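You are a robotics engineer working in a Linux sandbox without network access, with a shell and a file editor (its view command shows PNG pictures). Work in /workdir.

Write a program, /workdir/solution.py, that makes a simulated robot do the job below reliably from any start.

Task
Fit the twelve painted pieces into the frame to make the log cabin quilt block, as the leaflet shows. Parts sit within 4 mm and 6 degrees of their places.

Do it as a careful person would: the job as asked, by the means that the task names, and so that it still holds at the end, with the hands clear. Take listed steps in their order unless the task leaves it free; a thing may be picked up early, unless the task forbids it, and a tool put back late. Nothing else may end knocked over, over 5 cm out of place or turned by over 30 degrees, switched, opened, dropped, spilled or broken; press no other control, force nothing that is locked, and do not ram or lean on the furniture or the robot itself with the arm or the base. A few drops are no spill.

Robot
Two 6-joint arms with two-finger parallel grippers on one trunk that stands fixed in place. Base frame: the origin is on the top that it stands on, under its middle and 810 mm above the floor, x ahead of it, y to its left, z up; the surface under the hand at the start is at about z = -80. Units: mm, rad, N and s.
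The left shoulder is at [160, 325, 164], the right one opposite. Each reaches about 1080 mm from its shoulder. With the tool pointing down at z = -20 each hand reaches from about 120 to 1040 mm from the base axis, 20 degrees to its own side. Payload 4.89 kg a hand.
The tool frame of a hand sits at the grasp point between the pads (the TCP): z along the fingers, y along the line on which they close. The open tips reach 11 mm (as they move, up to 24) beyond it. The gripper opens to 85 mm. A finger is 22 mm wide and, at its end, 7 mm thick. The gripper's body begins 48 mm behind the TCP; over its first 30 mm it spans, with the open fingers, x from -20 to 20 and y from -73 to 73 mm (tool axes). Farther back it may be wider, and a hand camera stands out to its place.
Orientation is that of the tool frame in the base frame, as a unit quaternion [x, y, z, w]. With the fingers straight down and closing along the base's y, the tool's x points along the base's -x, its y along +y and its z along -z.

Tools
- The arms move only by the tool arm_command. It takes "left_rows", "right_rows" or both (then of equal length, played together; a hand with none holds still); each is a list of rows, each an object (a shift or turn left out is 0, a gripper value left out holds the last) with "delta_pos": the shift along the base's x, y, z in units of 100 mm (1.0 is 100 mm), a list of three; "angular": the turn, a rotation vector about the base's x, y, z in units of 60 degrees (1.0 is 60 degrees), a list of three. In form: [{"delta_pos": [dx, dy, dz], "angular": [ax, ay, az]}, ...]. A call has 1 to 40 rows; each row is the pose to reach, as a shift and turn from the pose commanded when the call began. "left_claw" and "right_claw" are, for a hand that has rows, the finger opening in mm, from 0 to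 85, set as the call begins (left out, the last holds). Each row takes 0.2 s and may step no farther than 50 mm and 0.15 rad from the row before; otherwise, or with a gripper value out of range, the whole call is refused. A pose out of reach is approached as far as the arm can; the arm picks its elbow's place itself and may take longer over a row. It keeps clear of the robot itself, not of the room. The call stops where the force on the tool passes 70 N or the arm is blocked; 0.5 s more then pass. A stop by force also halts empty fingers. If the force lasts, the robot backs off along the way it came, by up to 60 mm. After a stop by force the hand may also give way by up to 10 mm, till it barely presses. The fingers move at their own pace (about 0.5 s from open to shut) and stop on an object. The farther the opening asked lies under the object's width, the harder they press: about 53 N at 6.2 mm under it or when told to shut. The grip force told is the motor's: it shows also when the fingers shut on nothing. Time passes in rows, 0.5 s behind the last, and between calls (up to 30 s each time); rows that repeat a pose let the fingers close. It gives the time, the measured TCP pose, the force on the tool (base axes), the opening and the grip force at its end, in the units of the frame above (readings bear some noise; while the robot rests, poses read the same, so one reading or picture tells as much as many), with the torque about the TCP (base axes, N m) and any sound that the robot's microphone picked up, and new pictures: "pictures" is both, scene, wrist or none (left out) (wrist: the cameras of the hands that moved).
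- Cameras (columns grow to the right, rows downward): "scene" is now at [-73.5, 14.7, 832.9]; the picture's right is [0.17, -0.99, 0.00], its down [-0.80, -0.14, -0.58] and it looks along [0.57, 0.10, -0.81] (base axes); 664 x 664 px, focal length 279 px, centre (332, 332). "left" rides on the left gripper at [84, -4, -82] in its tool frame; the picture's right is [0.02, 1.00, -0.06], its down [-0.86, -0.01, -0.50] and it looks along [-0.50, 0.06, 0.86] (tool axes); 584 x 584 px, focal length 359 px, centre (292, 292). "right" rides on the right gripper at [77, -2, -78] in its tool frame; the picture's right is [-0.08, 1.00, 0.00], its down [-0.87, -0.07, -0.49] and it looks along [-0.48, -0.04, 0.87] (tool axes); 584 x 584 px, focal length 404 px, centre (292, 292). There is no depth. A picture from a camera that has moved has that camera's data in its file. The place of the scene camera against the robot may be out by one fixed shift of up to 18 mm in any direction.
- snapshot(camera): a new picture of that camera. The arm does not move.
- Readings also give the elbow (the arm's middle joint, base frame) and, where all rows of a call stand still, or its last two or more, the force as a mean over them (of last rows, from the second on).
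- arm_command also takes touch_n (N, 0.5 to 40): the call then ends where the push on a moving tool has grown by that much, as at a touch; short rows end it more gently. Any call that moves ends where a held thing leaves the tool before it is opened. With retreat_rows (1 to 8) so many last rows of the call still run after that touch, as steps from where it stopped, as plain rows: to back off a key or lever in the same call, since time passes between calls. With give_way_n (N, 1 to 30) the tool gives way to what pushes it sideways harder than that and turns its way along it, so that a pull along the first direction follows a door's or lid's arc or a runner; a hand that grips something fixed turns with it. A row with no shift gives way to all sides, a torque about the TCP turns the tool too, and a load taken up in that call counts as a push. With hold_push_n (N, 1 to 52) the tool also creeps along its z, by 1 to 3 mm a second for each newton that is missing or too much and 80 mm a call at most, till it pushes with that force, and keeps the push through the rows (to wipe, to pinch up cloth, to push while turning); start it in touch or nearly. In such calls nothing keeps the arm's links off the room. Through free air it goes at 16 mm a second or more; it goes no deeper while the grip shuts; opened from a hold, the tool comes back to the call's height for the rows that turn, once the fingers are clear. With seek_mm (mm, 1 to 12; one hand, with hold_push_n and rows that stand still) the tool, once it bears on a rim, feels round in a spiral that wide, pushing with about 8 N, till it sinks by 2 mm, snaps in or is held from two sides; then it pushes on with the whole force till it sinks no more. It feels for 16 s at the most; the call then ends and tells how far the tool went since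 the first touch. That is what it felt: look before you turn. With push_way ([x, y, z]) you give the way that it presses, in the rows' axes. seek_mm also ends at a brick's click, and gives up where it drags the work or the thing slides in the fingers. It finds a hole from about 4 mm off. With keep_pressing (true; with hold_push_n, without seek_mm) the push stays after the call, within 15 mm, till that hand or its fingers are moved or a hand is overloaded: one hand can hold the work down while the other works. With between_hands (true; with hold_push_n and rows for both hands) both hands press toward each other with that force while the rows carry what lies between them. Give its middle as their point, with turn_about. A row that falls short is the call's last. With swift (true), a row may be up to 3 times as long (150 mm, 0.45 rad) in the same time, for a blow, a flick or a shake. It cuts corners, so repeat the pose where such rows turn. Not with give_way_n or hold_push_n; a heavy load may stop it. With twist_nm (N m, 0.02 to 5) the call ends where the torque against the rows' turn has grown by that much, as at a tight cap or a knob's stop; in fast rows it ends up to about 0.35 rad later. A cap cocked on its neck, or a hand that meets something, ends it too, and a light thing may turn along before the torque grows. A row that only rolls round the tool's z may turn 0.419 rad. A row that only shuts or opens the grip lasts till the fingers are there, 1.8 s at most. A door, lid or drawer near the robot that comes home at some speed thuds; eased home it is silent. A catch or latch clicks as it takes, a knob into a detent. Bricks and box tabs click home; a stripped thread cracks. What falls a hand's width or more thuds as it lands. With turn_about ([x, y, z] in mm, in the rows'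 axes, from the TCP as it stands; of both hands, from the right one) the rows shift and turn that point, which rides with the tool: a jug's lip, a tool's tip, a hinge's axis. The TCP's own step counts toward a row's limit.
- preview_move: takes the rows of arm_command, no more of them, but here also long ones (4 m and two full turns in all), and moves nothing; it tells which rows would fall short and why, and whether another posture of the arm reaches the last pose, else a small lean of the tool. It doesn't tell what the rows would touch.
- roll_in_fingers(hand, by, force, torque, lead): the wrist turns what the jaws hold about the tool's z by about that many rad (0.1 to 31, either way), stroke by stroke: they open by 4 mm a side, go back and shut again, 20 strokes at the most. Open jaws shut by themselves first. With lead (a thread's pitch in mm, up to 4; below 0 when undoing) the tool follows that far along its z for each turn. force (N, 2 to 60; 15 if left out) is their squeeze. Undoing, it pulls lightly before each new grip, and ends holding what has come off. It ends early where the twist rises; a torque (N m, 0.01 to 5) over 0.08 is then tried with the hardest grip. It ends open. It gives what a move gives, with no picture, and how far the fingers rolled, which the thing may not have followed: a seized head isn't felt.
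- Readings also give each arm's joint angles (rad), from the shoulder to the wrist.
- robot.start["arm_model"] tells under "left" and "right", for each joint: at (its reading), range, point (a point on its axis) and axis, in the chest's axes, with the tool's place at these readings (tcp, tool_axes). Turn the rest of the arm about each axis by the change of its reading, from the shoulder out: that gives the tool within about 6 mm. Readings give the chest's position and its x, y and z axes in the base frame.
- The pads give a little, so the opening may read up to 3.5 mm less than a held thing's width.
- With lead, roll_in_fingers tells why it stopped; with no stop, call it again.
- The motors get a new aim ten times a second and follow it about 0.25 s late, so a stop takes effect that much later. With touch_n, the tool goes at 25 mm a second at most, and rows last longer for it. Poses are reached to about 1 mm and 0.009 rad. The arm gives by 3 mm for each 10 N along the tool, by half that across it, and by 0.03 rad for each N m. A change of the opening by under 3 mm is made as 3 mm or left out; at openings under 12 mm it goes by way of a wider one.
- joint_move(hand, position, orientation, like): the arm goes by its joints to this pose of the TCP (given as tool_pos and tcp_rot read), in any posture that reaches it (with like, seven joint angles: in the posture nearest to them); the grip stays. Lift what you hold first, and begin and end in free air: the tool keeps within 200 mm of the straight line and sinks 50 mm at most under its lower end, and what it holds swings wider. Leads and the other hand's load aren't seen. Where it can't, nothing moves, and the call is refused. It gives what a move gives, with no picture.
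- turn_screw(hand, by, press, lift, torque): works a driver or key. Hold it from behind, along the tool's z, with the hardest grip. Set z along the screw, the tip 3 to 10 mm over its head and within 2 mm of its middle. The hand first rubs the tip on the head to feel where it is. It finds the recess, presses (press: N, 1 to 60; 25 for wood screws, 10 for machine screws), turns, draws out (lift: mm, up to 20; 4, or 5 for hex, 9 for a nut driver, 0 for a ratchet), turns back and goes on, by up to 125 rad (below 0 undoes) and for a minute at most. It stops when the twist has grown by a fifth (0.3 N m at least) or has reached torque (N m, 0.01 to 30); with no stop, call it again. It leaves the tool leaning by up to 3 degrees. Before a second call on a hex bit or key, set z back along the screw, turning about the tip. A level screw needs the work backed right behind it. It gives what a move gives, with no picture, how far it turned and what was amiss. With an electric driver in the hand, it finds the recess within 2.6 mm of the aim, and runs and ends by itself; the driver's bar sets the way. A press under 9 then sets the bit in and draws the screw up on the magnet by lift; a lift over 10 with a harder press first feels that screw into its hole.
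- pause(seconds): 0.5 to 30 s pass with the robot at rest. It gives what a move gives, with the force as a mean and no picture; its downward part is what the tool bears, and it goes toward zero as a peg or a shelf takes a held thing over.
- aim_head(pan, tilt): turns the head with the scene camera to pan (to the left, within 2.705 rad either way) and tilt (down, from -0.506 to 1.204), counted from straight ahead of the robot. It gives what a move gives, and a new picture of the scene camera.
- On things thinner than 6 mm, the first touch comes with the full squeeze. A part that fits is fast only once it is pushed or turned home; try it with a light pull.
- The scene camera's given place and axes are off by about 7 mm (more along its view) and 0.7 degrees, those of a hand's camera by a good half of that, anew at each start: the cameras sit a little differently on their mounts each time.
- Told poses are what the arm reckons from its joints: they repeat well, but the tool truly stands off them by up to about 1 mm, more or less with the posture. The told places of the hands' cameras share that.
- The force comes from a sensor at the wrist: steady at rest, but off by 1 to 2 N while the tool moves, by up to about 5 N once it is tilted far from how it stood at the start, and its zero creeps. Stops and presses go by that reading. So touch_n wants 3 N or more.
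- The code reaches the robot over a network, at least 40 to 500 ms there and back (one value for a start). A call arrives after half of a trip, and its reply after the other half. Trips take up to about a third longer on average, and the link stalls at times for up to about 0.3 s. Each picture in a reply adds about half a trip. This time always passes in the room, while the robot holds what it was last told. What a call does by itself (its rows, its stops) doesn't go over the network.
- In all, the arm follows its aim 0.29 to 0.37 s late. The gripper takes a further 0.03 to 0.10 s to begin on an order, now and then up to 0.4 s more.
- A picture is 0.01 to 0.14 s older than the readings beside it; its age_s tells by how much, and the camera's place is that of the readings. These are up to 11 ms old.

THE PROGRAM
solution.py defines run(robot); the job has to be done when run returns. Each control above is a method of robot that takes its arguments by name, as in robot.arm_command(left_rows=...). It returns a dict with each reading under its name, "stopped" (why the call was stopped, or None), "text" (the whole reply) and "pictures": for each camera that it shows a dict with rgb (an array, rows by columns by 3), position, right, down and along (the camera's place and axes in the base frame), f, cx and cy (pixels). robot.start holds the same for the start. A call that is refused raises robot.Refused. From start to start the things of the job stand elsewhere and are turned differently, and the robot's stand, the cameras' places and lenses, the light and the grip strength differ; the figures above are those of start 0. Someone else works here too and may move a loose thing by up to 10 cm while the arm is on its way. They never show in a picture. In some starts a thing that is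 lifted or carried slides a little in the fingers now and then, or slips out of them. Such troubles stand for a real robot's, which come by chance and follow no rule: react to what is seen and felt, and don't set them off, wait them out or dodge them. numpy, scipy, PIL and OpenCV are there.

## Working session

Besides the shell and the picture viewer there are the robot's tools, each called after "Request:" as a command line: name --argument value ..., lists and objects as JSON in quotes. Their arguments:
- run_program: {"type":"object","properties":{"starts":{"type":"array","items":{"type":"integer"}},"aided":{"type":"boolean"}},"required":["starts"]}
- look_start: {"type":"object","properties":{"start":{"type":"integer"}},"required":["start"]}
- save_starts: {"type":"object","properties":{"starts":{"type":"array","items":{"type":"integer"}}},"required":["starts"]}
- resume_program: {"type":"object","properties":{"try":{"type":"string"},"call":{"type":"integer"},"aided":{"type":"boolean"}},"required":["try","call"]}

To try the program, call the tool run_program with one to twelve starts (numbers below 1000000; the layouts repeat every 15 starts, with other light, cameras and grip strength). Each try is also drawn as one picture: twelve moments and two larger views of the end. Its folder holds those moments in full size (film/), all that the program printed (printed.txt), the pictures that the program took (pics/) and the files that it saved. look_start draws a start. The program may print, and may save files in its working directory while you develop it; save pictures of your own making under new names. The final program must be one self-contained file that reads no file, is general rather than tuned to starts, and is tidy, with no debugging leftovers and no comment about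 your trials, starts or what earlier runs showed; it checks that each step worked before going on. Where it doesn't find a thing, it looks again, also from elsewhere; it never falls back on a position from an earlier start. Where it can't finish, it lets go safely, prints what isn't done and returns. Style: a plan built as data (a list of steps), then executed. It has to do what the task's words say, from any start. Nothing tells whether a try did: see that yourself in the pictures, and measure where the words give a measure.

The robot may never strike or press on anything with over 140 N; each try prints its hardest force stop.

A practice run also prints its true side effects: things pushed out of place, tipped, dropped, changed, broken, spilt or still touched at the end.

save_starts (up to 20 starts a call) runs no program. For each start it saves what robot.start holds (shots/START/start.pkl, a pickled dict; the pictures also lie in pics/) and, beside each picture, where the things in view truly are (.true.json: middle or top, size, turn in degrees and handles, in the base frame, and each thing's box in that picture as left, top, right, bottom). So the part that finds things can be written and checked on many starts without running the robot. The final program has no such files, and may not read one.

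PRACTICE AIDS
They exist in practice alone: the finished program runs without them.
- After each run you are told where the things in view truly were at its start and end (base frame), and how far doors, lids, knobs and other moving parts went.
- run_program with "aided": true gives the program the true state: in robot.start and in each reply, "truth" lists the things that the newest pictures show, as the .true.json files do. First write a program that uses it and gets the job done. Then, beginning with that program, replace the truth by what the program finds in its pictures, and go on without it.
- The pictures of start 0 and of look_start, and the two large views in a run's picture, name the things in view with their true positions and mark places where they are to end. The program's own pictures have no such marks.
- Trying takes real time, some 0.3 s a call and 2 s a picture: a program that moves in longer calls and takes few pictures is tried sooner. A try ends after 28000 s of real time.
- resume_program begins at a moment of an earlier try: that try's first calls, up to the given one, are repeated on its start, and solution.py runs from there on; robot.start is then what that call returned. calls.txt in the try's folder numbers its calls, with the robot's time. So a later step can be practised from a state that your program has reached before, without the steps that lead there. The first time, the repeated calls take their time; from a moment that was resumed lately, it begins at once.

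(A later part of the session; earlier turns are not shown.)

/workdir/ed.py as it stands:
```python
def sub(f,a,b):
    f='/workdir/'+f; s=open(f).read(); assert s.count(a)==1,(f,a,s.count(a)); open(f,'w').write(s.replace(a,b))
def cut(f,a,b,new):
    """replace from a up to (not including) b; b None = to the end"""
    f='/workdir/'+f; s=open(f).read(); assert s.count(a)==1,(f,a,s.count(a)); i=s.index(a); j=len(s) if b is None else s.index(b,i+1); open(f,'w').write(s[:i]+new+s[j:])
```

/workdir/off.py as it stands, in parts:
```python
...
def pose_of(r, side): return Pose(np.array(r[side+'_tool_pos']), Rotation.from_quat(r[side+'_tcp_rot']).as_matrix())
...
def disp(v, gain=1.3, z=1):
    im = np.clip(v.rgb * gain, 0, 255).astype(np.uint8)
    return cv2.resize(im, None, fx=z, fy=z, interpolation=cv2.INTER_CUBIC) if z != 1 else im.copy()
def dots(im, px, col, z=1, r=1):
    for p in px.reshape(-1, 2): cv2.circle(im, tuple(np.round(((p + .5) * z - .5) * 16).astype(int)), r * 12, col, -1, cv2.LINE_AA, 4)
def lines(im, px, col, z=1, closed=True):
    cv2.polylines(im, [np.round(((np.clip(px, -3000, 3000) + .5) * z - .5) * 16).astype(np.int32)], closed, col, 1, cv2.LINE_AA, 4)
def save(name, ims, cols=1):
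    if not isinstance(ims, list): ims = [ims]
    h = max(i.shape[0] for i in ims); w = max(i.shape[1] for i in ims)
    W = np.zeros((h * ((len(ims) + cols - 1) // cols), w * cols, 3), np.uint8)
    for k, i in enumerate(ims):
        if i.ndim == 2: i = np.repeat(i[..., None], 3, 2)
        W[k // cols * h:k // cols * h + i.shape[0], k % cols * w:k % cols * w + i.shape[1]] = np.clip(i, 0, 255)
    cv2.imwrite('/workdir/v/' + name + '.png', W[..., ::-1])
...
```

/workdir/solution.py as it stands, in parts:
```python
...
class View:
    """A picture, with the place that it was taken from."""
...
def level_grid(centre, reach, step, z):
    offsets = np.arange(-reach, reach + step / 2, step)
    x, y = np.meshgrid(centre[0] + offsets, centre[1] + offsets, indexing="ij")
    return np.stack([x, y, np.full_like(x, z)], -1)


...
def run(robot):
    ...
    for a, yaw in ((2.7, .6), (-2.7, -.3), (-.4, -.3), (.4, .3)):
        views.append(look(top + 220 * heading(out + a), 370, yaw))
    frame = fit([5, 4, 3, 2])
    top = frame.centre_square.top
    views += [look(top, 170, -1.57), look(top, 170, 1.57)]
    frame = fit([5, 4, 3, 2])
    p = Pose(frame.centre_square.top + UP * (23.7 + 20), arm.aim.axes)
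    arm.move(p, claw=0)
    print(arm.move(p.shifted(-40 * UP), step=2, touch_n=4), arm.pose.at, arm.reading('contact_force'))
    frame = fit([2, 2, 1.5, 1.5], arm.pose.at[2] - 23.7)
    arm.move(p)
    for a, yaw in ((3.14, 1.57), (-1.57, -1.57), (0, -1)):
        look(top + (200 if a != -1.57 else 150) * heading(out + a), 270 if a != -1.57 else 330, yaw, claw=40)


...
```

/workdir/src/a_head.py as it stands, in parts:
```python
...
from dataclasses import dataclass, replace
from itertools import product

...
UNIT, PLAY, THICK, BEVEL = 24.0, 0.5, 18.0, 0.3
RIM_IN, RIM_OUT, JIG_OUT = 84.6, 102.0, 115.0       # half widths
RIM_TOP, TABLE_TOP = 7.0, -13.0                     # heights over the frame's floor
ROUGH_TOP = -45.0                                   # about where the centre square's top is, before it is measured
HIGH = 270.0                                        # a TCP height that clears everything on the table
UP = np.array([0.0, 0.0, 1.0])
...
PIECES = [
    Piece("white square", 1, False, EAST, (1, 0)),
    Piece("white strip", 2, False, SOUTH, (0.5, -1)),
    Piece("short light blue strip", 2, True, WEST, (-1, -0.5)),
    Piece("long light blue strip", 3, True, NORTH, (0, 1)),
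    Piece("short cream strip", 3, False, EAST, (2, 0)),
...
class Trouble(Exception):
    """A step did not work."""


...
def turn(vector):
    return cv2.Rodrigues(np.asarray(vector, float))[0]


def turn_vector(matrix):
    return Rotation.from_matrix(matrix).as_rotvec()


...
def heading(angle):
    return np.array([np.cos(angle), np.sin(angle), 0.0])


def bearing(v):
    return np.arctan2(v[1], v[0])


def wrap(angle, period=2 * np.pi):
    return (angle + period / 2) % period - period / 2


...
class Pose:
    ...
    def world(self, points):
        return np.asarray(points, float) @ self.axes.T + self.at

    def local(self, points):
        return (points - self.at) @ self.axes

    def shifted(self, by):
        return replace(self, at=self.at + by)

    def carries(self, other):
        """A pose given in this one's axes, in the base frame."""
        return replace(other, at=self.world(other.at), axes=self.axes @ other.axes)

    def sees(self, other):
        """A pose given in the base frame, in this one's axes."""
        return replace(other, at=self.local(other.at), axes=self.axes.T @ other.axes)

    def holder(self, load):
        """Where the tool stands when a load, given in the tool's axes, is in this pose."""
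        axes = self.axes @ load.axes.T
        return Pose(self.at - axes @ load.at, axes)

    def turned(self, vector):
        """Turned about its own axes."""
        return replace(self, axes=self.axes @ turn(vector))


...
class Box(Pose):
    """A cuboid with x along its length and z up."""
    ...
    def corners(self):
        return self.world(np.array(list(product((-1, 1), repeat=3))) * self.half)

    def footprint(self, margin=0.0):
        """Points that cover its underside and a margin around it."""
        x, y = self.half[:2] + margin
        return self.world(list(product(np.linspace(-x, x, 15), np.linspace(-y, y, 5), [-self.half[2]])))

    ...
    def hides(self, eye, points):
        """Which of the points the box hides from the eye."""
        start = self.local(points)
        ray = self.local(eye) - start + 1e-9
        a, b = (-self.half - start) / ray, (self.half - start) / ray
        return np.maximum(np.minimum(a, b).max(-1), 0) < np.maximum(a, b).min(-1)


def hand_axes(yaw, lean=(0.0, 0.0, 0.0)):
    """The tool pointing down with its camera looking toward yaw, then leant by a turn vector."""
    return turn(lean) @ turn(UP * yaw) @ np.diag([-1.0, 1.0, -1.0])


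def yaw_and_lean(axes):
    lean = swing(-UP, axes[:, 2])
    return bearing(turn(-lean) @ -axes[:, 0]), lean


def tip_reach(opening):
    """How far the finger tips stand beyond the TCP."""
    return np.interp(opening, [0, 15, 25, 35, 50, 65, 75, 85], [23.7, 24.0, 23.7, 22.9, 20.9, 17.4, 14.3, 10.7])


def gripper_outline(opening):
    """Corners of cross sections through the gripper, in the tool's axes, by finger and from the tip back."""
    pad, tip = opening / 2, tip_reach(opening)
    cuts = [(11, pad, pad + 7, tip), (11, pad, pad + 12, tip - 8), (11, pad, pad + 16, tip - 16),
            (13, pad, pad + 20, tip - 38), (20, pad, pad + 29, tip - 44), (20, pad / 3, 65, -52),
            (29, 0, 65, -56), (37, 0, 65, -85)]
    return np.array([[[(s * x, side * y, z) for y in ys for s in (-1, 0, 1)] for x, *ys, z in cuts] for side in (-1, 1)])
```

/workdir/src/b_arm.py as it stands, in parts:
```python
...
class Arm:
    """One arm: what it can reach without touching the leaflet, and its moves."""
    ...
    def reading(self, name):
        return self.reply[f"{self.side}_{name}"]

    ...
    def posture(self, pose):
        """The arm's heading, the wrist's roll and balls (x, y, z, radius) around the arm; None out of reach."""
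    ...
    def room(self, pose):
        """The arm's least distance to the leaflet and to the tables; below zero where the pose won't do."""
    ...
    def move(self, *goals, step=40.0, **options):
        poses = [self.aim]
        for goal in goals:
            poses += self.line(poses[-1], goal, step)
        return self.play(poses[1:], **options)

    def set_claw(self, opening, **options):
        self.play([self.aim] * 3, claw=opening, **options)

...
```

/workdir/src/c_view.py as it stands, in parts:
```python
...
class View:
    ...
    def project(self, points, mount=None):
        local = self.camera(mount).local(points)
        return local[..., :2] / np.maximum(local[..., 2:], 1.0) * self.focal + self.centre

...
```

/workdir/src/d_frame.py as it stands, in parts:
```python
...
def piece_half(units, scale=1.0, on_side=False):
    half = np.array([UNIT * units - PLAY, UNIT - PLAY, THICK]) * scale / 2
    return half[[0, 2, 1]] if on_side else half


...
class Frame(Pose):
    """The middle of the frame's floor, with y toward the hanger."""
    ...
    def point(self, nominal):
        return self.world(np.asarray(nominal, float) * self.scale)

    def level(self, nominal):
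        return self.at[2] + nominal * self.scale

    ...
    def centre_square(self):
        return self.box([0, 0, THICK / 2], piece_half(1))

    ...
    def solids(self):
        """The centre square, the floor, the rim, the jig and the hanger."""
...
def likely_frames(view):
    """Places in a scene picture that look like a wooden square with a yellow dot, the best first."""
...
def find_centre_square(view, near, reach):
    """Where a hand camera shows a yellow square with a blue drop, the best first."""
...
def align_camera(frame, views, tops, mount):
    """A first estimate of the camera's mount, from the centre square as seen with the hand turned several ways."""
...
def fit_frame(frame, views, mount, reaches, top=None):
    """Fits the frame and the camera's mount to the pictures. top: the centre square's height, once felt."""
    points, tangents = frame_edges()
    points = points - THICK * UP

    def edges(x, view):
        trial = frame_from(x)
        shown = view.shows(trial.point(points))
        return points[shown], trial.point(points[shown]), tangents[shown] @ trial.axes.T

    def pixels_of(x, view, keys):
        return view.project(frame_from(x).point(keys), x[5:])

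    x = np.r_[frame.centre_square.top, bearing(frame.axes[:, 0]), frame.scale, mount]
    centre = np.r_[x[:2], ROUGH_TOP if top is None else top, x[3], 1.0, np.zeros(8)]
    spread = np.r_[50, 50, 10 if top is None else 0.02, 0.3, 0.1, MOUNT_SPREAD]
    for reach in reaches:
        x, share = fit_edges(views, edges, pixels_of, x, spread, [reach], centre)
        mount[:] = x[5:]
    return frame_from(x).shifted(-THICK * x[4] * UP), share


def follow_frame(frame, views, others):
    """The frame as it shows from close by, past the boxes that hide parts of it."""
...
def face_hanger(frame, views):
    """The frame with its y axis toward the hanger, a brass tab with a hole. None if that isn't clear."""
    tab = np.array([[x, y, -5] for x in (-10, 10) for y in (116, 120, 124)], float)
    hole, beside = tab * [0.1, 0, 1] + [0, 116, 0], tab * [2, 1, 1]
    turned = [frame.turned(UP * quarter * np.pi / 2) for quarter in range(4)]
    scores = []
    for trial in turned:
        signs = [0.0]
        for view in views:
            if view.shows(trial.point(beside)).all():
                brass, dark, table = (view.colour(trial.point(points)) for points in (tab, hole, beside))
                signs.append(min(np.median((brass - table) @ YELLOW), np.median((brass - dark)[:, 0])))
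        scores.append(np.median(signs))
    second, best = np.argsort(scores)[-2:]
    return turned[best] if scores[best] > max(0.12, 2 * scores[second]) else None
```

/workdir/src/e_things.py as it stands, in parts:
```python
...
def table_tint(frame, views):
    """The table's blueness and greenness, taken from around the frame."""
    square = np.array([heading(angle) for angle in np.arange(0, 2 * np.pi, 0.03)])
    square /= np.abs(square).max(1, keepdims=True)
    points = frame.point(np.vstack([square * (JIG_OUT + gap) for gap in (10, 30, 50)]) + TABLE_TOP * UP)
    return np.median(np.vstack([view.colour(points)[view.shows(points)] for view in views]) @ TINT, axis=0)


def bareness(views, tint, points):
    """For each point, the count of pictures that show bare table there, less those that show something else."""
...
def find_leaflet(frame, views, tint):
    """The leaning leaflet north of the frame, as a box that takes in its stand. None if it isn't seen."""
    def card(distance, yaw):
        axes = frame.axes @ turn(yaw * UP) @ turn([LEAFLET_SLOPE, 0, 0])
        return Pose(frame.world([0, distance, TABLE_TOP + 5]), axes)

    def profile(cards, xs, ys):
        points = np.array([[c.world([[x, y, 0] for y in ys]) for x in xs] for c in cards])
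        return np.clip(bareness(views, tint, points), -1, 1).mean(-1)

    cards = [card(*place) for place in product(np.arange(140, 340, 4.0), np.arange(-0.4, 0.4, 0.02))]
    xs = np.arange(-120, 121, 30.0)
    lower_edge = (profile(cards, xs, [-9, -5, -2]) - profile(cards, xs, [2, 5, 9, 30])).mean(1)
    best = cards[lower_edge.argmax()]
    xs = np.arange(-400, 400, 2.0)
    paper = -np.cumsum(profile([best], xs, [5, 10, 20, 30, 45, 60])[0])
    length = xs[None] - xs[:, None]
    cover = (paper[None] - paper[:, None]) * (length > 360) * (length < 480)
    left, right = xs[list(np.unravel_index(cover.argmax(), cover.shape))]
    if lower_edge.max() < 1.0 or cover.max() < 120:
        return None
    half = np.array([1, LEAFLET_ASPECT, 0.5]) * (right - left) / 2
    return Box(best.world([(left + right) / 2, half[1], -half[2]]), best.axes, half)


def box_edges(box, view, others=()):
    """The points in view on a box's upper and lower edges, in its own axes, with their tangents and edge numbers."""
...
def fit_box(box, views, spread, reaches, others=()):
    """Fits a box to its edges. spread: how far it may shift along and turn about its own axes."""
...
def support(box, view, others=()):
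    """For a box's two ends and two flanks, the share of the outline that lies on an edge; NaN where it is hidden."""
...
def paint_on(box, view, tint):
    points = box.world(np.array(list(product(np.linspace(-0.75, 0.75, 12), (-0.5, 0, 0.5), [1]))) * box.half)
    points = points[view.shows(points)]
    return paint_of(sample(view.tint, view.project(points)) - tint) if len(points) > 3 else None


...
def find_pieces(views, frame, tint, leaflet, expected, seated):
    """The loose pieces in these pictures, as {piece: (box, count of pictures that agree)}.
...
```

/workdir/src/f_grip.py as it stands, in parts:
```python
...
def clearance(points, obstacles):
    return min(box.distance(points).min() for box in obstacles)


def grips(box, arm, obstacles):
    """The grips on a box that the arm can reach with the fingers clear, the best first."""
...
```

```bash
cd /workdir && cat > src/g_job.py <<'EOF'
# ---------------------------------------------------------------- the job

SURVEY = [(260, -90), (260, 140), (-270, 150), (-270, -90)]       # places to look at, around the frame
SEARCH = SURVEY + [(0, -110), (0, 120), (400, 0), (-400, 0), (380, 260), (-370, 270)]


class Builder:
    """What is known of the table, and the steps of the job."""

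    def __init__(self, robot):
        self.robot = robot
        self.arms = [Arm(robot, side) for side in ("left", "right")]
        self.arm = self.frame = self.tint = None
        self.overviews = []     # pictures of the table from high up
        self.places = {}        # where each loose piece was last seen
        self.seated = {}        # where each fitted piece lies

    # ---- looking

    def travel(self, goal, **options):
        self.arm.travel(goal, self.frame.at + 130 * UP, **options)

    def look(self, target, distance, yaw=None, aside=(0, 0)):
        """Takes a picture of a point. aside: where the camera stands instead, along the tool's x and y."""
        arm = self.arm
        outward = heading(bearing(target - arm.base))
        yaw = yaw_and_lean(arm.aim.axes)[0] if yaw is None else yaw
        sight = np.array([82 - aside[0], -aside[1], -80]) + distance * np.array([-np.sin(0.35), 0, np.cos(0.35)])
        ways = product((0, 0.6, -0.6, 1.2, -1.2, 2, -2, np.pi), np.arange(0, 0.9, 0.17), (0, 0.2, 0.4))
        for twist, out, north in sorted(ways, key=lambda way: abs(way[0]) + 2 * way[1] + 2 * way[2]):
            axes = hand_axes(yaw + twist, np.cross(out * outward + north * self.frame.axes[:, 1], UP))
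            pose = Pose(target - axes @ sight, axes)
            if arm.room(pose) > 20 and not (arm.leaflet and arm.leaflet.hides(pose.world([82, 0, -80]), target)):
                self.travel(pose, claw=85, picture=True)
                return arm.view()
        raise Trouble("the camera can't get there")

    def look_twice(self, target, distance, yaw=None):
        return [self.look(target, distance, yaw, np.array(aside) * distance) for aside in ((0.16, 0.25), (-0.12, -0.25))]

    def note_pieces(self, views):
        """Updates the places of the loose pieces. Returns for each one seen the count of pictures that agree."""
        found = find_pieces(views, self.frame, self.tint, self.arm.leaflet, self.places, self.seated)
        for piece, (box, agreeing) in found.items():
            if agreeing > 1 or piece not in self.places:
                self.places[piece] = at_rest(box, self.frame)
        return found

    def look_closely(self, piece):
        """Tells whether two close pictures show the piece about where it was last seen."""
        for _ in range(3):
            box = self.places[piece]
            yaw = yaw_and_lean(self.arm.aim.axes)[0]
            yaw += wrap(bearing(box.axes[:, 0]) - yaw, np.pi if piece.units > 1 else np.pi / 2)
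            found = self.note_pieces(self.look_twice(box.top, 190 + 12 * piece.units, yaw))
            if piece not in found:
                break
            self.places[piece] = at_rest(found[piece][0], self.frame)
            if found[piece][1] > 1:
                return True
        del self.places[piece]
        return False

    def locate(self, piece):
        """Finds a piece: where it was last seen, or else wherever it is now."""
        last = self.places[piece].at if piece in self.places else self.arm.aim.at
        if piece in self.places and self.look_closely(piece):
            return self.places[piece]
        targets = [self.frame.world([x, y, 0]) for x, y in SEARCH]
        targets = [np.r_[last[:2], self.frame.at[2]]] + sorted(targets, key=lambda target: np.linalg.norm(target - last))
        for (distance, twist), target in product(((390, 0.0), (300, 1.2), (340, -1.2)), targets):
            try:
                self.note_pieces([self.look(target, distance, bearing(target - self.arm.base) + twist)])
                if piece in self.places and self.look_closely(piece):
                    return self.places[piece]
            except Trouble:
                self.places.pop(piece, None)
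        raise Impossible(f"the {piece.name} is nowhere to be seen")

    def obstacles(self, piece):
        table = self.frame.box([0, 0, TABLE_TOP - 50], [2000, 2000, 50])
        return [table, *self.frame.solids(), *(box for p, box in {**self.places, **self.seated}.items() if p != piece)]

    # ---- getting ready

    def raise_hands(self):
        for arm in self.arms:
            arm.move(arm.aim.shifted(UP * max(HIGH - arm.aim.at[2], 0)))

    def scene_pictures(self):
        yield self.robot.start["pictures"]["scene"]
        for pan in (0.0, 0.6, -0.6):
            yield self.robot.aim_head(pan=pan, tilt=0.85)["pictures"]["scene"]

    def find_frame(self):
        """Spots the frame from the head, brings the nearer hand over it and draws the other one back."""
        for near in (near for shot in self.scene_pictures() for near in likely_frames(View(shot))):
            self.arm, idle = sorted(self.arms, key=lambda arm: np.linalg.norm(arm.base - near))
            rest = idle.base + 360 * heading(bearing(idle.aim.at - idle.base))
            idle.move(Pose(np.r_[rest[:2], HIGH], idle.aim.axes))
            near[2] = ROUGH_TOP
            self.frame = Frame(near, np.eye(3), 1.0)
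            self.overviews = [self.look(near, 420, bearing(near - self.arm.base))]
            frame = find_frame(self.overviews[0], near)
            if frame:
                self.frame = frame
                return
        raise Impossible("the frame is nowhere to be seen")

    def refit_frame(self, views, top=None):
        self.frame, share = fit_frame(self.frame, views, self.arm.mount, [7, 5, 4, 3, 2, 2], top)
        if share < 0.6:
            raise Trouble("the pictures of the frame don't agree")

    def survey(self):
        """Finds the hanger and the leaflet in pictures from high up."""
        arm, top = self.arm, self.frame.centre_square.top
        outward = bearing(top - arm.base)
        views = self.overviews = [self.overviews[0], self.look(top, 380, outward - 1.5), self.look(top, 320, outward + 1.5)]
        tops = [find_centre_square(view, top, 60) for view in views]
        if not all(tops):
            raise Trouble("the centre square doesn't show")
        self.frame = align_camera(self.frame, views, [found[0] for found in tops], arm.mount)
        self.refit_frame(views)
        self.frame = face_hanger(self.frame, views)
        for x, y in SURVEY:
            views.append(self.look(self.frame.world([x, y, 0]), 410, outward))
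        self.refit_frame(views)
        self.tint = table_tint(self.frame, views)
        arm.leaflet = find_leaflet(self.frame, views, self.tint)

    def measure(self):
        """Measures the frame from close by and by touch, and with that the places of the pieces."""
        arm, top = self.arm, self.frame.centre_square.top
        views = self.overviews + [self.look(top, 170, bearing(top - arm.base) + twist) for twist in (-1.5, 1.5)]
        self.refit_frame(views)
        above = Pose(self.frame.centre_square.top + (tip_reach(0) + 20) * UP, arm.aim.axes)
        arm.move(above, claw=0)
        touched = arm.feel(above.shifted(-35 * UP))
        height = arm.pose.at[2] - tip_reach(0)
        arm.move(above.shifted(30 * UP))
        if not touched:
            raise Trouble("the fingers missed the centre square")
        self.refit_frame(views, height)
        arm.leaflet = find_leaflet(self.frame, views, self.tint)
        self.note_pieces(self.overviews)

    # ---- handling a piece

    def pick(self, piece, grip):
        """Takes the piece, after a last look from just above it, and lifts it."""
        arm, box = self.arm, self.places[piece]
        back = -30 * grip.hand.axes[:, 2]
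        self.travel(grip.hand.shifted(back + 35 * UP))
        arm.move(grip.hand.shifted(back), claw=grip.opening, picture=True)
        view, others = arm.view(), self.obstacles(piece)[1:]
        seen = fit_box(box, [view], [2, 2, 0.2, 0.002, 0.002, 0.03], [8, 5, 3, 2], others)
        if paint_on(seen, view, self.tint) != piece.blue or not (support(seen, view, others) > 0.5).sum() > 1:
            raise Trouble("it isn't where it was")
        hand = seen.carries(box.sees(grip.hand))
        arm.feel(hand.shifted(0.6 * back), hand)
        if np.linalg.norm(arm.pose.at - hand.at) > 2.5:
            raise Trouble("something is in the fingers' way")
        arm.set_claw(0)
        if abs(arm.reading("width") - grip.width - 1) > 5:
            raise Trouble("the fingers didn't close on it")
        arm.load = arm.pose.sees(seen)
        del self.places[piece]
        lift = max(self.frame.level(THICK) - seen.corners()[:, 2].min(), 0) + (14 if grip.square else 30)
        self.carry(arm.aim.shifted(lift * UP), step=15)

    def carry(self, *goals, **options):
        if not self.arm.move(*goals, **options):
            raise Trouble(f"the move ended early: {self.arm.reply['stopped']}")
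        self.check_hold()

    def check_hold(self):
        if self.arm.reading("width") < 10:
            raise Trouble("it slipped out of the fingers")

    def release(self, piece, margin=4):
        """Opens the fingers and draws them back."""
        arm = self.arm
        self.places[piece] = arm.pose.carries(arm.load)
        arm.set_claw(min(arm.reading("width") + 2 * margin, 85))
        arm.load = None
        back = arm.aim.shifted(-25 * arm.aim.axes[:, 2])
        arm.move(back, back.shifted(35 * UP), step=15)

    def spots(self, piece, grip):
        """Bare places on the table where this grip can set the piece down for a square grip, the nearest first."""
        arm, frame, box = self.arm, self.frame, self.places[piece]
        load, obstacles = grip.hand.sees(box), self.obstacles(piece)[1:]
        on_side = box.half[2] > box.half[1]
        grid = level_grid(frame.at, 400, 20, frame.level(TABLE_TOP) + box.half[2]).reshape(-1, 3)
        grid = grid[np.abs(np.linalg.norm((grid - arm.base)[:, :2], axis=1) - 630) < 240]
        for other in obstacles + [arm.leaflet]:
            grid = grid[other.distance(grid) > 32]
        options = product(grid, np.radians(np.arange(-90, 91, 15)), (-0.85, 0.85) if on_side else (0,))
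        for at, twist, roll in sorted(options, key=lambda o: np.linalg.norm(o[0] - box.at) + 150 * abs(o[1])):
            spot = Box(at, turn(UP * (bearing(box.axes[:, 0]) + twist)), box.half)
            around = spot.footprint(25 if on_side else 10)
            if clearance(around + 2 * UP, obstacles + [arm.leaflet]) < 10:
                continue
            held = spot.turned([roll, 0, 0])
            hand = held.shifted(UP * (around[0, 2] - held.corners()[:, 2].min())).holder(load)
            fingers = hand.world(gripper_outline(grip.opening))
            if (min(arm.room(hand), arm.room(hand.shifted(60 * UP))) > 8 and clearance(fingers, obstacles) > 5
                    and fingers[..., 2].min() > around[0, 2] and self.is_table(around)):
                lying = replace(spot, half=piece_half(piece.units, frame.scale))
                if any(again.square for again in islice(grips(lying, arm, obstacles), 1)):
                    yield hand

    def is_table(self, points):
        return (bareness(self.overviews, self.tint, points) > 0).mean() > 0.97

    def bring_within_reach(self, piece, options):
        """Sets a piece down flat where the hand can take it squarely. One on its side is tipped over on the way."""
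        arm = self.arm
        for grip in islice(options, 12):
            for hand in self.spots(piece, grip):
                self.pick(piece, grip)
                self.travel(hand.shifted(65 * UP))
                self.carry(hand.shifted(28 * UP), step=15)
                arm.feel(hand.shifted(-4 * UP))
                self.check_hold()
                return self.release(piece, 5)
        raise Trouble("there is no room to set it down")

    def insert(self, piece):
        """Lowers the held piece beside its slot, slides it against the block and sets it down."""
        arm, k = self.arm, self.frame.scale
        load = replace(arm.load, at=arm.load.at * [1, 0, 1], axes=arm.load.axes.round())
        hover = self.frame.slot(piece)
        hover = hover.shifted(hover.axes @ [0, 7, THICK * k + 9])
        loads = [load.turned(UP * angle) for angle in np.arange(0, 6, np.pi if piece.units > 1 else np.pi / 2)]
        loads = [load for load in loads if min(arm.room(hover.holder(load).shifted(-z * UP)) for z in (0, 25)) > 3]
        if not loads:
            raise Impossible("the arm can't reach the slot")
        load = min(loads, key=lambda load: abs(arm.posture(hover.holder(load))[1] - arm.posture(arm.aim)[1]))
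        self.travel(hover.holder(load), picture=True)
        self.check_hold()
        view = arm.view()
        held = held_piece(piece, arm.pose.carries(load), view, self.tint)
        arm.load = load = arm.pose.sees(held)
        frame = follow_frame(self.frame, [view], [held, *self.seated.values(), self.frame.centre_square])
        slot = frame.slot(piece)
        DEBUG('load', load.at, turn_vector(load.axes @ load.axes.round().T) * 1e3, 'frame', self.frame.local(frame.at))

        def hand(along, out, up, pitch=0.0):
            return slot.shifted(slot.axes @ [along, out, up]).turned([0, pitch, 0]).holder(load)

        ends = [end for end in (-1, 1) if np.abs(frame.local(slot.world([end * slot.half[0], 0, 0]))).max() > 80 * k]
        along, over_rim = -1.0 * sum(ends), RIM_TOP * k + 3
        if arm.feel(hand(along, 7, THICK * k + 4), hand(along, 7, over_rim)):
            raise Trouble("something lies beside its slot")
        outermost = max(np.abs(piece.slot)) > 2.5
        arm.feel(hand(along, -2.5 if outermost else -0.7, over_rim), step=1.5)
        out = slot.local(arm.aim.world(load.at))[1]
        DEBUG('in', slot.local(arm.pose.world(load.at)), arm.reading('contact_force'))
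        if len(ends) == 2:
            arm.move(hand(-3, out, over_rim), hand(-3, out, RIM_TOP * k + 0.7, 0.045), step=2)
            arm.feel(hand(3, out, RIM_TOP * k + 0.7, 0.045), step=0.7)
            DEBUG('end', slot.local(arm.pose.world(load.at)), arm.reading('contact_force'))
            along = slot.local(arm.pose.world(load.at))[0] - 0.3
            arm.move(hand(along, out, RIM_TOP * k - 0.7, 0.025))
            arm.feel(hand(along, out, RIM_TOP * k - 2.8), hand(along, out, 0), step=0.7)
        else:
            arm.feel(hand(along, out, 0), step=1.5)
        DEBUG('down', slot.local(arm.pose.world(load.at)), arm.reading('contact_force'), 'tip', round(arm.pose.at[2] - 23.7 - frame.level(THICK), 1))
        self.check_hold()
        self.release(piece)
        self.places[piece] = slot

    def let_go(self, piece):
        """Gets the hand free and clear after a step that went wrong."""
        arm = self.arm
        if arm.load is None:
            if arm.aim.at[2] < self.frame.at[2] + 90:
                arm.set_claw(min(arm.reading("width") + 6, 85))
                arm.move(arm.aim.shifted(-30 * arm.aim.axes[:, 2] + 30 * UP), step=15)
            return
        if arm.reading("width") > 10:
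            arm.feel(arm.aim.shifted(UP * (self.frame.level(TABLE_TOP) - arm.pose.carries(arm.load).corners()[:, 2].min())))
        self.release(piece)

    def fit(self, piece):
        """Works on a piece until pictures show it in its slot."""
        for _ in range(10):
            try:
                box = self.locate(piece)
                shift, angle = misfit(box, self.frame.slot(piece))
                DEBUG(piece.name, shift, round(np.degrees(angle), 1), round(np.degrees(box.tilt), 1))
                if box.half[2] < box.half[1] and np.abs(shift).max() < 2.2 and angle < 0.04:
                    self.seated[piece] = self.places.pop(piece)
                    return
                options = grips(box, self.arm, self.obstacles(piece))
                grip = next(options, None)
                if grip is None:
                    raise Impossible("no grip")
                if grip.square:
                    self.pick(piece, grip)
                    self.insert(piece)
                else:
                    self.bring_within_reach(piece, chain([grip], options))
            except Trouble as trouble:
                print(f"The {piece.name}: {trouble}.")
                self.let_go(piece)
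        raise Impossible(f"the {piece.name} won't go into its slot")

    def withdraw(self):
        self.travel(Pose(np.r_[self.frame.at[:2], HIGH], hand_axes(yaw_and_lean(self.arm.aim.axes)[0])))


PLAN = [
    ("raise the hands", Builder.raise_hands),
    ("find the frame", Builder.find_frame),
    ("survey the table", Builder.survey),
    ("measure the frame", Builder.measure),
    *((f"fit the {piece.name}", Builder.fit, piece) for piece in PIECES),
    ("take the hand away", Builder.withdraw),
]


def run(robot):
    builder = Builder(robot)
    for number, (_, action, *arguments) in enumerate(PLAN):
        try:
            action(builder, *arguments)
        except (Trouble, Impossible, robot.Refused) as trouble:
            print(f"Stopped: {trouble}. Not done: {', '.join(step[0] for step in PLAN[number:])}.")
            return
    print("The block is complete.")
EOF
python3 - <<'EOF'
from ed import *
sub('src/a_head.py',"from itertools import product","from itertools import chain, islice, product")
sub('src/a_head.py','''    """A step did not work."""
''','''    """Something did not work, and may be tried again."""


class Impossible(Exception):
    """The job can't be finished."""
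''')
sub('src/b_arm.py',"    def set_claw(",'''    def feel(self, *goals, step=3.0, force=4.0):
        """Moves slowly until the hand touches something. Tells whether it did."""
        return not self.move(*goals, step=step, touch_n=force)

    def set_claw(''')
sub('src/d_frame.py',"    return turned[best] if scores[best] > max(0.12, 2 * scores[second]) else None",'''    if scores[best] < max(0.12, 2 * scores[second]):
        raise Trouble("the hanger doesn't show")
    return turned[best]''')
sub('src/d_frame.py'," None if that isn't clear.","")
sub('src/e_things.py',"""cover.max() < 120:
        return None""","""cover.max() < 120:
        raise Trouble("the leaflet doesn't show")""")
sub('src/e_things.py'," None if it isn't seen.","")
open('src/e_things.py','a').write('''

def at_rest(box, frame):
    """The box laid exactly flat, if it is seen lying about flat on the table or in the frame."""
    ends = 2 * box.half[0] * abs(box.axes[2, 0])
    inside = np.abs(frame.local(box.at)[:2]).max() < RIM_IN * frame.scale
    height = frame.level(0 if inside else TABLE_TOP) + box.half[2]
    if ends > 3 or box.tilt > 0.1 or abs(box.at[2] - height) > (2 if inside else 3):
        return box
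    return Box(np.r_[box.top[:2], height], turn(UP * bearing(box.axes[:, 0])), box.half)


def misfit(box, slot):
    """How far a box is shifted along a slot's axes, and the angle by which it is turned or tilted against it."""
    seen = slot.sees(box)
    period = np.pi if box.half[0] > 1.5 * box.half[1] else np.pi / 2
    return seen.at, np.hypot(wrap(bearing(seen.axes[:, 0]), period), seen.tilt)


def held_piece(piece, box, view, tint):
    """Where the hand camera shows a piece that is gripped across and may have slid along the pads."""
    quarter = UP * np.pi / 2 * (abs(box.axes[:, 0] @ view.tool.axes[:, 0]) < 0.5)
    box = box.turned(quarter)
    fits = [fit_box(box.shifted(box.axes @ [along, 0, down]).turned([0, pitch, 0]), [view],
                    [3, 1, 0.7, 0.003, 0.02, 0.01], [8, 5, 3, 2])
            for along, down, pitch in product((0, -4, 4, -8, 8), (0, -2), (0, -0.07, 0.07))]
    merits = [np.nansum(support(fit, view)) for fit in fits]
    best = 0 if merits[0] > max(merits) - 0.15 else np.argmax(merits)
    DEBUG('held', best, support(fits[best], view))
    if merits[best] < 1.8 or paint_on(fits[best], view, tint) != piece.blue:
        raise Trouble("it doesn't sit right in the fingers")
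    return fits[best].turned(-quarter)
''')
EOF
cat > dev_tail.py <<'EOF'


class _Log:
    def __init__(s, robot):
        s._r = robot; s.log = [('start', {}, robot.start)]; s.start = robot.start; s.Refused = robot.Refused
    def __getattr__(s, n):
        f = getattr(s._r, n)
        def g(**k):
            r = f(**k); s.log.append((n, k, r)); return r
        return g
_run = run
_B = []
_init = Builder.__init__
def _init2(s, r): _init(s, r); _B.append(s)
Builder.__init__ = _init2
def run(robot):
    import pickle, builtins, time
    r = _Log(robot)
    dbg = open('debug.txt', 'w')
    def both(*a):
        builtins.print(f'[{len(r.log)-1}]', *a); DEBUG('**', *a)
    globals()['print'] = both
    globals()['DEBUG'] = lambda *a: builtins.print(f'[{len(r.log)-1}]', *a, file=dbg, flush=True)
    np.set_printoptions(precision=2, suppress=True, linewidth=170)
    try:
        _run(r)
    finally:
        for n, k, rep in r.log:
            for p in rep['pictures'].values():
                p['png'] = cv2.imencode('.png', p.pop('rgb'))[1]
        pickle.dump(r.log, open('log.pkl', 'wb'))
        b = _B[0]
        if b.arm and b.arm.leaflet:
            t = lambda x: (x.at, x.axes, x.half)
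            pickle.dump(dict(frame=(b.frame.at, b.frame.axes, b.frame.scale), mount=b.arm.mount, tint=b.tint, side=b.arm.side, leaflet=t(b.arm.leaflet),
                             seated={PIECES.index(p): t(x) for p, x in b.seated.items()}, places={PIECES.index(p): t(x) for p, x in b.places.items()}), open('state.pkl', 'wb'))
        builtins.print('cpu', round(time.process_time()))
EOF
cat > mk.sh <<'EOF'
#!/bin/bash
cd /workdir; for f in src/*.py; do cat $f; echo; echo; done | head -n -2 > solution.py
if [ "$1" = final ]; then sed -i '/^ *DEBUG(/d' solution.py; else cat dev_tail.py >> solution.py; fi
python3 -c "import solution" && wc -l solution.py
EOF
chmod +x mk.sh; ./mk.sh; df -h /workdir | tail -1
```

```text
1309 solution.py
/dev/vda        252G  2.1G   80G   3% /
```

Request:
run_program --starts '[28]' --aided true

```text
start 28: the program ran to its end; ended at 727 s after 253 calls; force stops 0; side effects: none; picture: runs/011_start28/film.png
truly, at the start (base frame, mm): painted square middle [459.0, -250.0, -66.0], turned 147.0 degrees; painted strip middle [667.0, -408.0, -66.0], turned 88.0 degrees; painted strip middle [664.0, -78.0, -66.0], turned 61.0 degrees; painted strip middle [329.0, -90.0, -66.0], turned -11.0 degrees; painted strip middle [895.0, -428.0, -66.0], turned 166.0 degrees; painted strip middle [793.0, -325.0, -66.0], turned 178.0 degrees; painted strip middle [422.0, -117.0, -66.0], turned -116.0 degrees; painted strip middle [776.0, -389.0, -66.0], turned 177.0 degrees; painted strip middle [830.0, -99.0, -66.0], turned 18.0 degrees; painted strip middle [300.0, -166.0, -66.0], turned 172.0 degrees; painted strip middle [375.0, -370.0, -66.0], turned -169.0 degrees; painted strip middle [845.0, -206.0, -66.0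], turned -180.0 degrees; block leaflet middle [533.0, -552.0, 67.0], turned 180.0 degrees; block frame middle [617.0, -238.0, -58.0], turned 179.0 degrees
truly, at the end (base frame, mm): painted square middle [591.0, -226.0, -53.0], turned 179.0 degrees; painted strip middle [603.0, -202.0, -53.0], turned 179.0 degrees; painted strip middle [616.0, -65.0, -66.0], turned 88.0 degrees; painted strip middle [329.0, -90.0, -66.0], turned -11.0 degrees; painted strip middle [895.0, -428.0, -66.0], turned 166.0 degrees; painted strip middle [793.0, -325.0, -66.0], turned 178.0 degrees; painted strip middle [422.0, -117.0, -66.0], turned -116.0 degrees; painted strip middle [776.0, -389.0, -66.0], turned 177.0 degrees; painted strip middle [830.0, -99.0, -66.0], turned 18.0 degrees; painted strip middle [300.0, -166.0, -66.0], turned 172.0 degrees; painted strip middle [845.0, -206.0, -66.0], turned -180.0 degrees; block frame middle [616.0, -239.0, -58.0], turned 179.0 degrees
[253] Stopped: the short light blue strip won't go into its slot. Not done: fit the short light blue strip, fit the long light blue strip, fit the short cream strip, fit the long cream strip, fit the short blue strip, fit the long blue strip, fit the short grey strip, fit the long grey strip, fit the short navy strip, fit the long navy strip, take the hand away.
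cpu 75
```

```bash
cd /workdir && cat runs/011_start28/debug.txt; sed -n 20,60p runs/011_start28/calls.txt | cut -c1-170; wc -l src/*
```

```text
[19] white square [-28.39 134.29 -12.72] 32.1 0.0
[25] held 0 [0.94 1.    nan  nan]
[25] load [ 0.1  -0.   28.52] [ 0.01 -4.13 -0.22] frame [0.1  0.18 0.  ]
[27] in [ 0.1  -0.22  9.48] [-0.2, 0.2, 0.2]
[28] down [-0.21 -0.03  4.28] [0.2, 0.1, 0.4] tip 0.3
[32] white square [0.32 2.06 0.  ] 1.3 0.0
[34] white strip [  65.79 -204.84  -12.72] 89.2 0.0
[41] held 20 [0.8  0.14 1.   0.8 ]
[41] load [ 8.63  0.12 28.69] [ 0.02 71.47  0.48] frame [ 0.06 -0.14 -0.  ]
[43] in [ 0.12 -0.01  9.8 ] [0.3, 0.1, 0.0]
[44] down [ 0.54 -1.    4.  ] [0.2, 0.9, 0.5] tip 0.7
[48] white strip [9.78 0.39 0.  ] 1.3 0.0
[60] white strip [-12.3  135.51 -12.72] 1.0 0.0
[67] held 20 [0.8  0.   1.   0.94]
[67] load [ 8.22  0.29 28.06] [ 0.03 70.38  0.68] frame [-0.04  0.14  0.  ]
[69] in [-0.17 -0.64  9.52] [-0.7, 0.8, 1.0]
[70] down [-0.06 -1.03  4.52] [-0.2, 0.9, 1.4] tip 0.6
[74] white strip [ 9.55 -0.17  0.  ] 1.9 0.0
[86] white strip [-12.33 135.78 -12.72] 1.9 0.0
[93] held 18 [0.8  0.14 1.   0.92]
[93] load [ 7.37  0.03 28.38] [-0.01  0.41  0.34] frame [ 0.03  0.65 -0.  ]
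[95] in [-0.11 -0.69 10.02] [0.0, 2.1, 0.7]
[96] down [-0.12 -0.65  4.42] [-0.1, -0.3, 1.4] tip 0.3
[100] white strip [5.21 0.82 0.  ] 3.6 0.0
[112] white strip [-12.34 135.55 -12.72] 3.7 0.0
[119] held 0 [0.97 1.    nan 0.75]
[119] load [ 0.29 -0.04 28.12] [-0.02 -4.22  0.18] frame [ 0.09  0.72 -0.  ]
[121] in [-0.37  0.15  9.59] [-0.7, 0.6, 0.7]
[122] down [-0.35 -0.75  4.49] [-1.0, -0.1, 1.2] tip 0.1
[126] white strip [-0.18 -0.96  0.  ] 0.1 0.0
[128] short light blue strip [-136.92   19.88  -12.72] 27.4 0.0
[134] held 26 [0.68 0.86 0.67 1.  ]
[134] load [ 5.67 -0.31 28.65] [  0.02 -60.74  -0.73] frame [ 0.03  0.69 -0.  ]
[136] in [-0.07  0.09  9.55] [0.1, 0.3, 0.4]
[137] down [-0.46 -0.41  4.95] [-1.8, -0.2, 1.2] tip 0.7
[141] short light blue strip [-6.57 -0.13  0.  ] 0.0 0.0
[153] short light blue strip [-148.04  -27.1   -12.72] 0.2 0.0
[159] held 14 [0.97 0.21 1.   1.  ]
[159] load [ 4.15  0.09 28.47] [  0.04 -67.87  -0.23] frame [ 0.54  0.76 -0.  ]
[161] in [-0.49 -0.33  9.59] [0.5, -0.5, 0.0]
[162] down [ 0.52 -0.71  5.19] [0.0, 0.1, 1.0] tip 0.8
[166] short light blue strip [-3.65 -0.96  0.  ] 0.1 0.0
[178] short light blue strip [-148.93  -28.13  -12.72] 0.0 0.0
[184] held 14 [0.8  0.81 0.69 1.  ]
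[184] load [ 5.83 -0.04 29.17] [  0.   -65.46  -0.15] frame [ 1.02  0.79 -0.  ]
[186] in [ 0.03 -0.41 10.51] [2.9, 0.4, 0.1]
[187] down [-0.17 -0.29  4.41] [0.1, 0.0, 1.8] tip 0.6
[191] short light blue strip [-4.28  1.15  0.  ] 1.0 0.0
[203] short light blue strip [ 47.99 137.13 -12.72] 0.8 0.0
[210] held 24 [0.71 0.87 0.42 1.  ]
[210] load [ 7.25  0.06 28.66] [ 0.05 -0.34 -0.5 ] frame [ 1.    0.88 -0.  ]
[212] in [ 0.06 -0.33 10.35] [0.0, 0.6, 0.6]
[213] down [ 0.06 -0.33  4.05] [0.1, 0.2, 1.3] tip 0.2
[217] short light blue strip [-5.65 -1.34  0.  ] 1.6 0.0
[229] short light blue strip [-148.22  -27.52  -12.72] 1.6 0.0
[236] held 26 [0.42 0.86 0.67 1.  ]
[236] load [ 6.05 -0.2  28.75] [ -0.   -64.63  -0.31] frame [ 0.81  0.8  -0.  ]
[238] in [-0.17 -0.44  9.62] [2.4, -0.1, 1.1]
[239] down [ 0.39 -0.36  5.01] [1.0, 0.4, 1.2] tip 0.8
[243] short light blue strip [-4.78 -1.15  0.  ] 0.3 0.0
[253] ** Stopped: the short light blue strip won't go into its slot. Not done: fit the short light blue strip, fit the long light blue strip, fit the short cream strip, fit the long cream strip, fit the short blue strip, fit the long blue strip, fit the short grey strip, fit the long grey strip, fit the short navy strip, fit the long navy strip, take the hand away.
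20 74.9 s arm_command
21 76.6 s arm_command
22 80.7 s arm_command
23 82.8 s arm_command
24 85.0 s arm_command
25 87.2 s arm_command
26 90.5 s arm_command
27 93.1 s arm_command
28 95.2 s arm_command
29 97.1 s arm_command
30 99.6 s arm_command
31 101.3 s arm_command
32 103.6 s arm_command
33 109.3 s arm_command
34 111.6 s arm_command
35 119.1 s arm_command
36 121.0 s arm_command
37 122.7 s arm_command
38 126.8 s arm_command
39 128.7 s arm_command
40 130.8 s arm_command
41 134.6 s arm_command
42 138.1 s arm_command
43 140.6 s arm_command
44 142.9 s arm_command
45 144.8 s arm_command
46 147.3 s arm_command
47 149.2 s arm_command
48 151.5 s arm_command
49 159.2 s arm_command
50 160.9 s arm_command
51 164.9 s arm_command
52 167.1 s arm_command
53 169.2 s arm_command
54 171.2 s arm_command
55 173.2 s arm_command
56 176.5 s arm_command
57 178.4 s arm_command
58 180.9 s arm_command
59 184.8 s arm_command
60 187.1 s arm_command
  177 src/a_head.py
  143 src/b_arm.py
  154 src/c_view.py
  170 src/d_frame.py
  239 src/e_things.py
   44 src/f_grip.py
  333 src/g_job.py
 1260 total
```

```bash
cd /workdir && cat >> off.py <<'EOF'
DEBUG = lambda *a: None
class Run:
    def __init__(s, d):
        d = sorted(glob.glob(f'/workdir/runs/{d}*'))[-1] if not os.path.isdir(f'/workdir/runs/{d}') else f'/workdir/runs/{d}'
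        s.dir = d; s.log = pickle.load(open(d + '/log.pkl', 'rb')); st = pickle.load(open(d + '/state.pkl', 'rb'))
        s.frame = Frame(*st['frame']); s.mount = st['mount']; s.tint = st['tint']; s.side = st['side']; s.leaflet = Box(*st['leaflet'])
        s.seated = {PIECES[i]: Box(*b) for i, b in st['seated'].items()}; s.places = {PIECES[i]: Box(*b) for i, b in st['places'].items()}
        s.pics = [i for i, (n, k, r) in enumerate(s.log) if s.side in r['pictures']]
    def view(s, i):
        r = s.log[i][2]; p = dict(r['pictures'][s.side]); p['rgb'] = cv2.imdecode(p['png'], 1)
        return View(p, s.mount, pose_of(r, s.side), r[s.side + '_width'])
    def pose(s, i): return pose_of(s.log[i][2], s.side)
    def show(s, a, b):
        for i in range(a, b + 1):
            n, k, r = s.log[i]
            print(i, r['time_s'], len(k.get(s.side + '_rows', [])), {a: round(b, 1) for a, b in k.items() if isinstance(b, float)}, s.frame.local(s.pose(i).world([0, 0, 23.7])), yaw_and_lean(s.pose(i).axes)[1][:2] * 1e3, r[s.side + '_contact_force'], r[s.side + '_width'], r[s.side + '_finger_force'], (r['stopped'] or '')[:70], '*' * len(r['pictures']))
EOF
cat > t17.py <<'EOF'
from off import *
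R=Run('011');ims=[]
for i,n in ((25,1),(41,2),(134,2)):
    v=R.view(i);b=R.pose(i).carries(Box(np.array([0,0,28.3]),hand_axes(0),piece_half(n,R.frame.scale)))
    im=disp(v,z=3);p,t,nn=box_edges(b,v);dots(im,v.project(b.world(p)),(255,0,0),3,2)
    cs=cv2.findContours(np.uint8(v.mask),cv2.RETR_LIST,cv2.CHAIN_APPROX_SIMPLE)[0]
    for c in cs: lines(im,c[:,0].astype(float),(0,255,0),3)
    ims.append(im[660:1360,570:1200])
for i in (31,32,47): ims.append(disp(R.view(i),z=1.07))
save('a',ims,3)
R.show(20,32)
print(R.log[28][2]['text'])
EOF
python3 t17.py
```

```text
20 74.9 14 {} [158.1   28.5   65.31] [3.52 1.9 ] [0.1, 0.3, -0.1] 85.1 0.1  
21 76.6 4 {'right_claw': 33.0} [157.9   28.4   30.61] [3.52 1.9 ] [0.5, 0.2, 1.0] 32.4 0.1  *
22 80.7 15 {'touch_n': 4.0} [157.48  28.43   0.81] [1.76 0.95] [-0.4, 0.2, 0.2] 32.4 0.0  
23 82.8 4 {'right_claw': 0.0} [157.48  28.43   0.91] [1.76 0.95] [-0.5, 0.2, 0.9] 22.8 92.6  
24 85.0 6 {} [157.36  29.23  45.01] [1.76 0.95] [0.1, 0.0, 0.0] 22.8 92.7  
25 87.2 7 {} [30.79  0.27 40.31] [0.04 2.83] [-0.3, -0.3, 0.0] 22.8 92.7  *
26 90.5 10 {'touch_n': 4.0} [30.75  0.54 23.41] [-2.86 -2.79] [-0.5, -0.3, 0.2] 22.8 92.0  
27 93.1 8 {'touch_n': 4.0} [23.37 -0.05 23.11] [-2.86 -2.79] [-0.2, 0.2, 0.2] 22.8 92.0  
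28 95.2 9 {'touch_n': 4.0} [23.56  0.26 17.91] [-2.86 -2.79] [0.2, 0.1, 0.4] 22.8 92.6 stopped in row 7 (right hand): the force on the tool changed by as muc 
29 97.1 4 {'right_claw': 30.8} [23.46  0.25 18.01] [-2.86 -2.79] [-0.1, 0.1, 0.3] 31.5 0.0  
30 99.6 8 {} [23.43 -0.01 77.81] [-4.3  -4.19] [-0.3, -0.1, 0.3] 31.5 0.0  
31 101.3 4 {'right_claw': 85.0} [ 73.25  19.71 103.71] [1.47 4.22] [0.0, 0.5, 0.3] 85.1 0.1  *
32 103.6 6 {'right_claw': 85.0} [-27.58 -37.11 103.21] [0.04 2.83] [-0.5, -0.5, -0.1] 85.1 0.0  *
time_s: 95.2
left_tool_pos: [301.7, 152.6, 269.3]
left_tcp_rot: [0.0, 1.0, 0.0, 0.0]
left_contact_force: [1.0, -0.9, 0.0]
left_ft_torque: [0.13, 0.12, -0.01]
left_width: 85.1
left_finger_force: 0.1
left_joint angles: [0.454, -0.372, 0.0, 2.066, 1.695, 1.571, 0.456]
left_elbow: [-82.0, 480.8, 560.2]
right_tool_pos: [593.6, -224.9, -20.3]
right_tcp_rot: [-0.698, 0.716, -0.002, 0.0]
right_contact_force: [0.2, 0.1, 0.4]
right_ft_torque: [0.0, 0.02, 0.0]
right_width: 22.8
right_finger_force: 92.6
right_joint angles: [0.113, 0.524, 0.0, 1.962, 2.489, 1.574, -1.431]
right_elbow: [270.1, -389.0, 532.0]
right joints allow a turn about the tool's z of: [4.363, -1.571]
chest position: [-0.0, 0.0, 163.9]
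chest axes: [[1.0, 0.0, 0.0], [0.0, 1.0, 0.0], [0.0, 0.0, 1.0]]
head pan, tilt: [-0.541, 0.885]
stopped in row 7 (right hand): the force on the tool changed by as much as was asked; the commanded pose now lies on the row's line, as far along as the tool got
```

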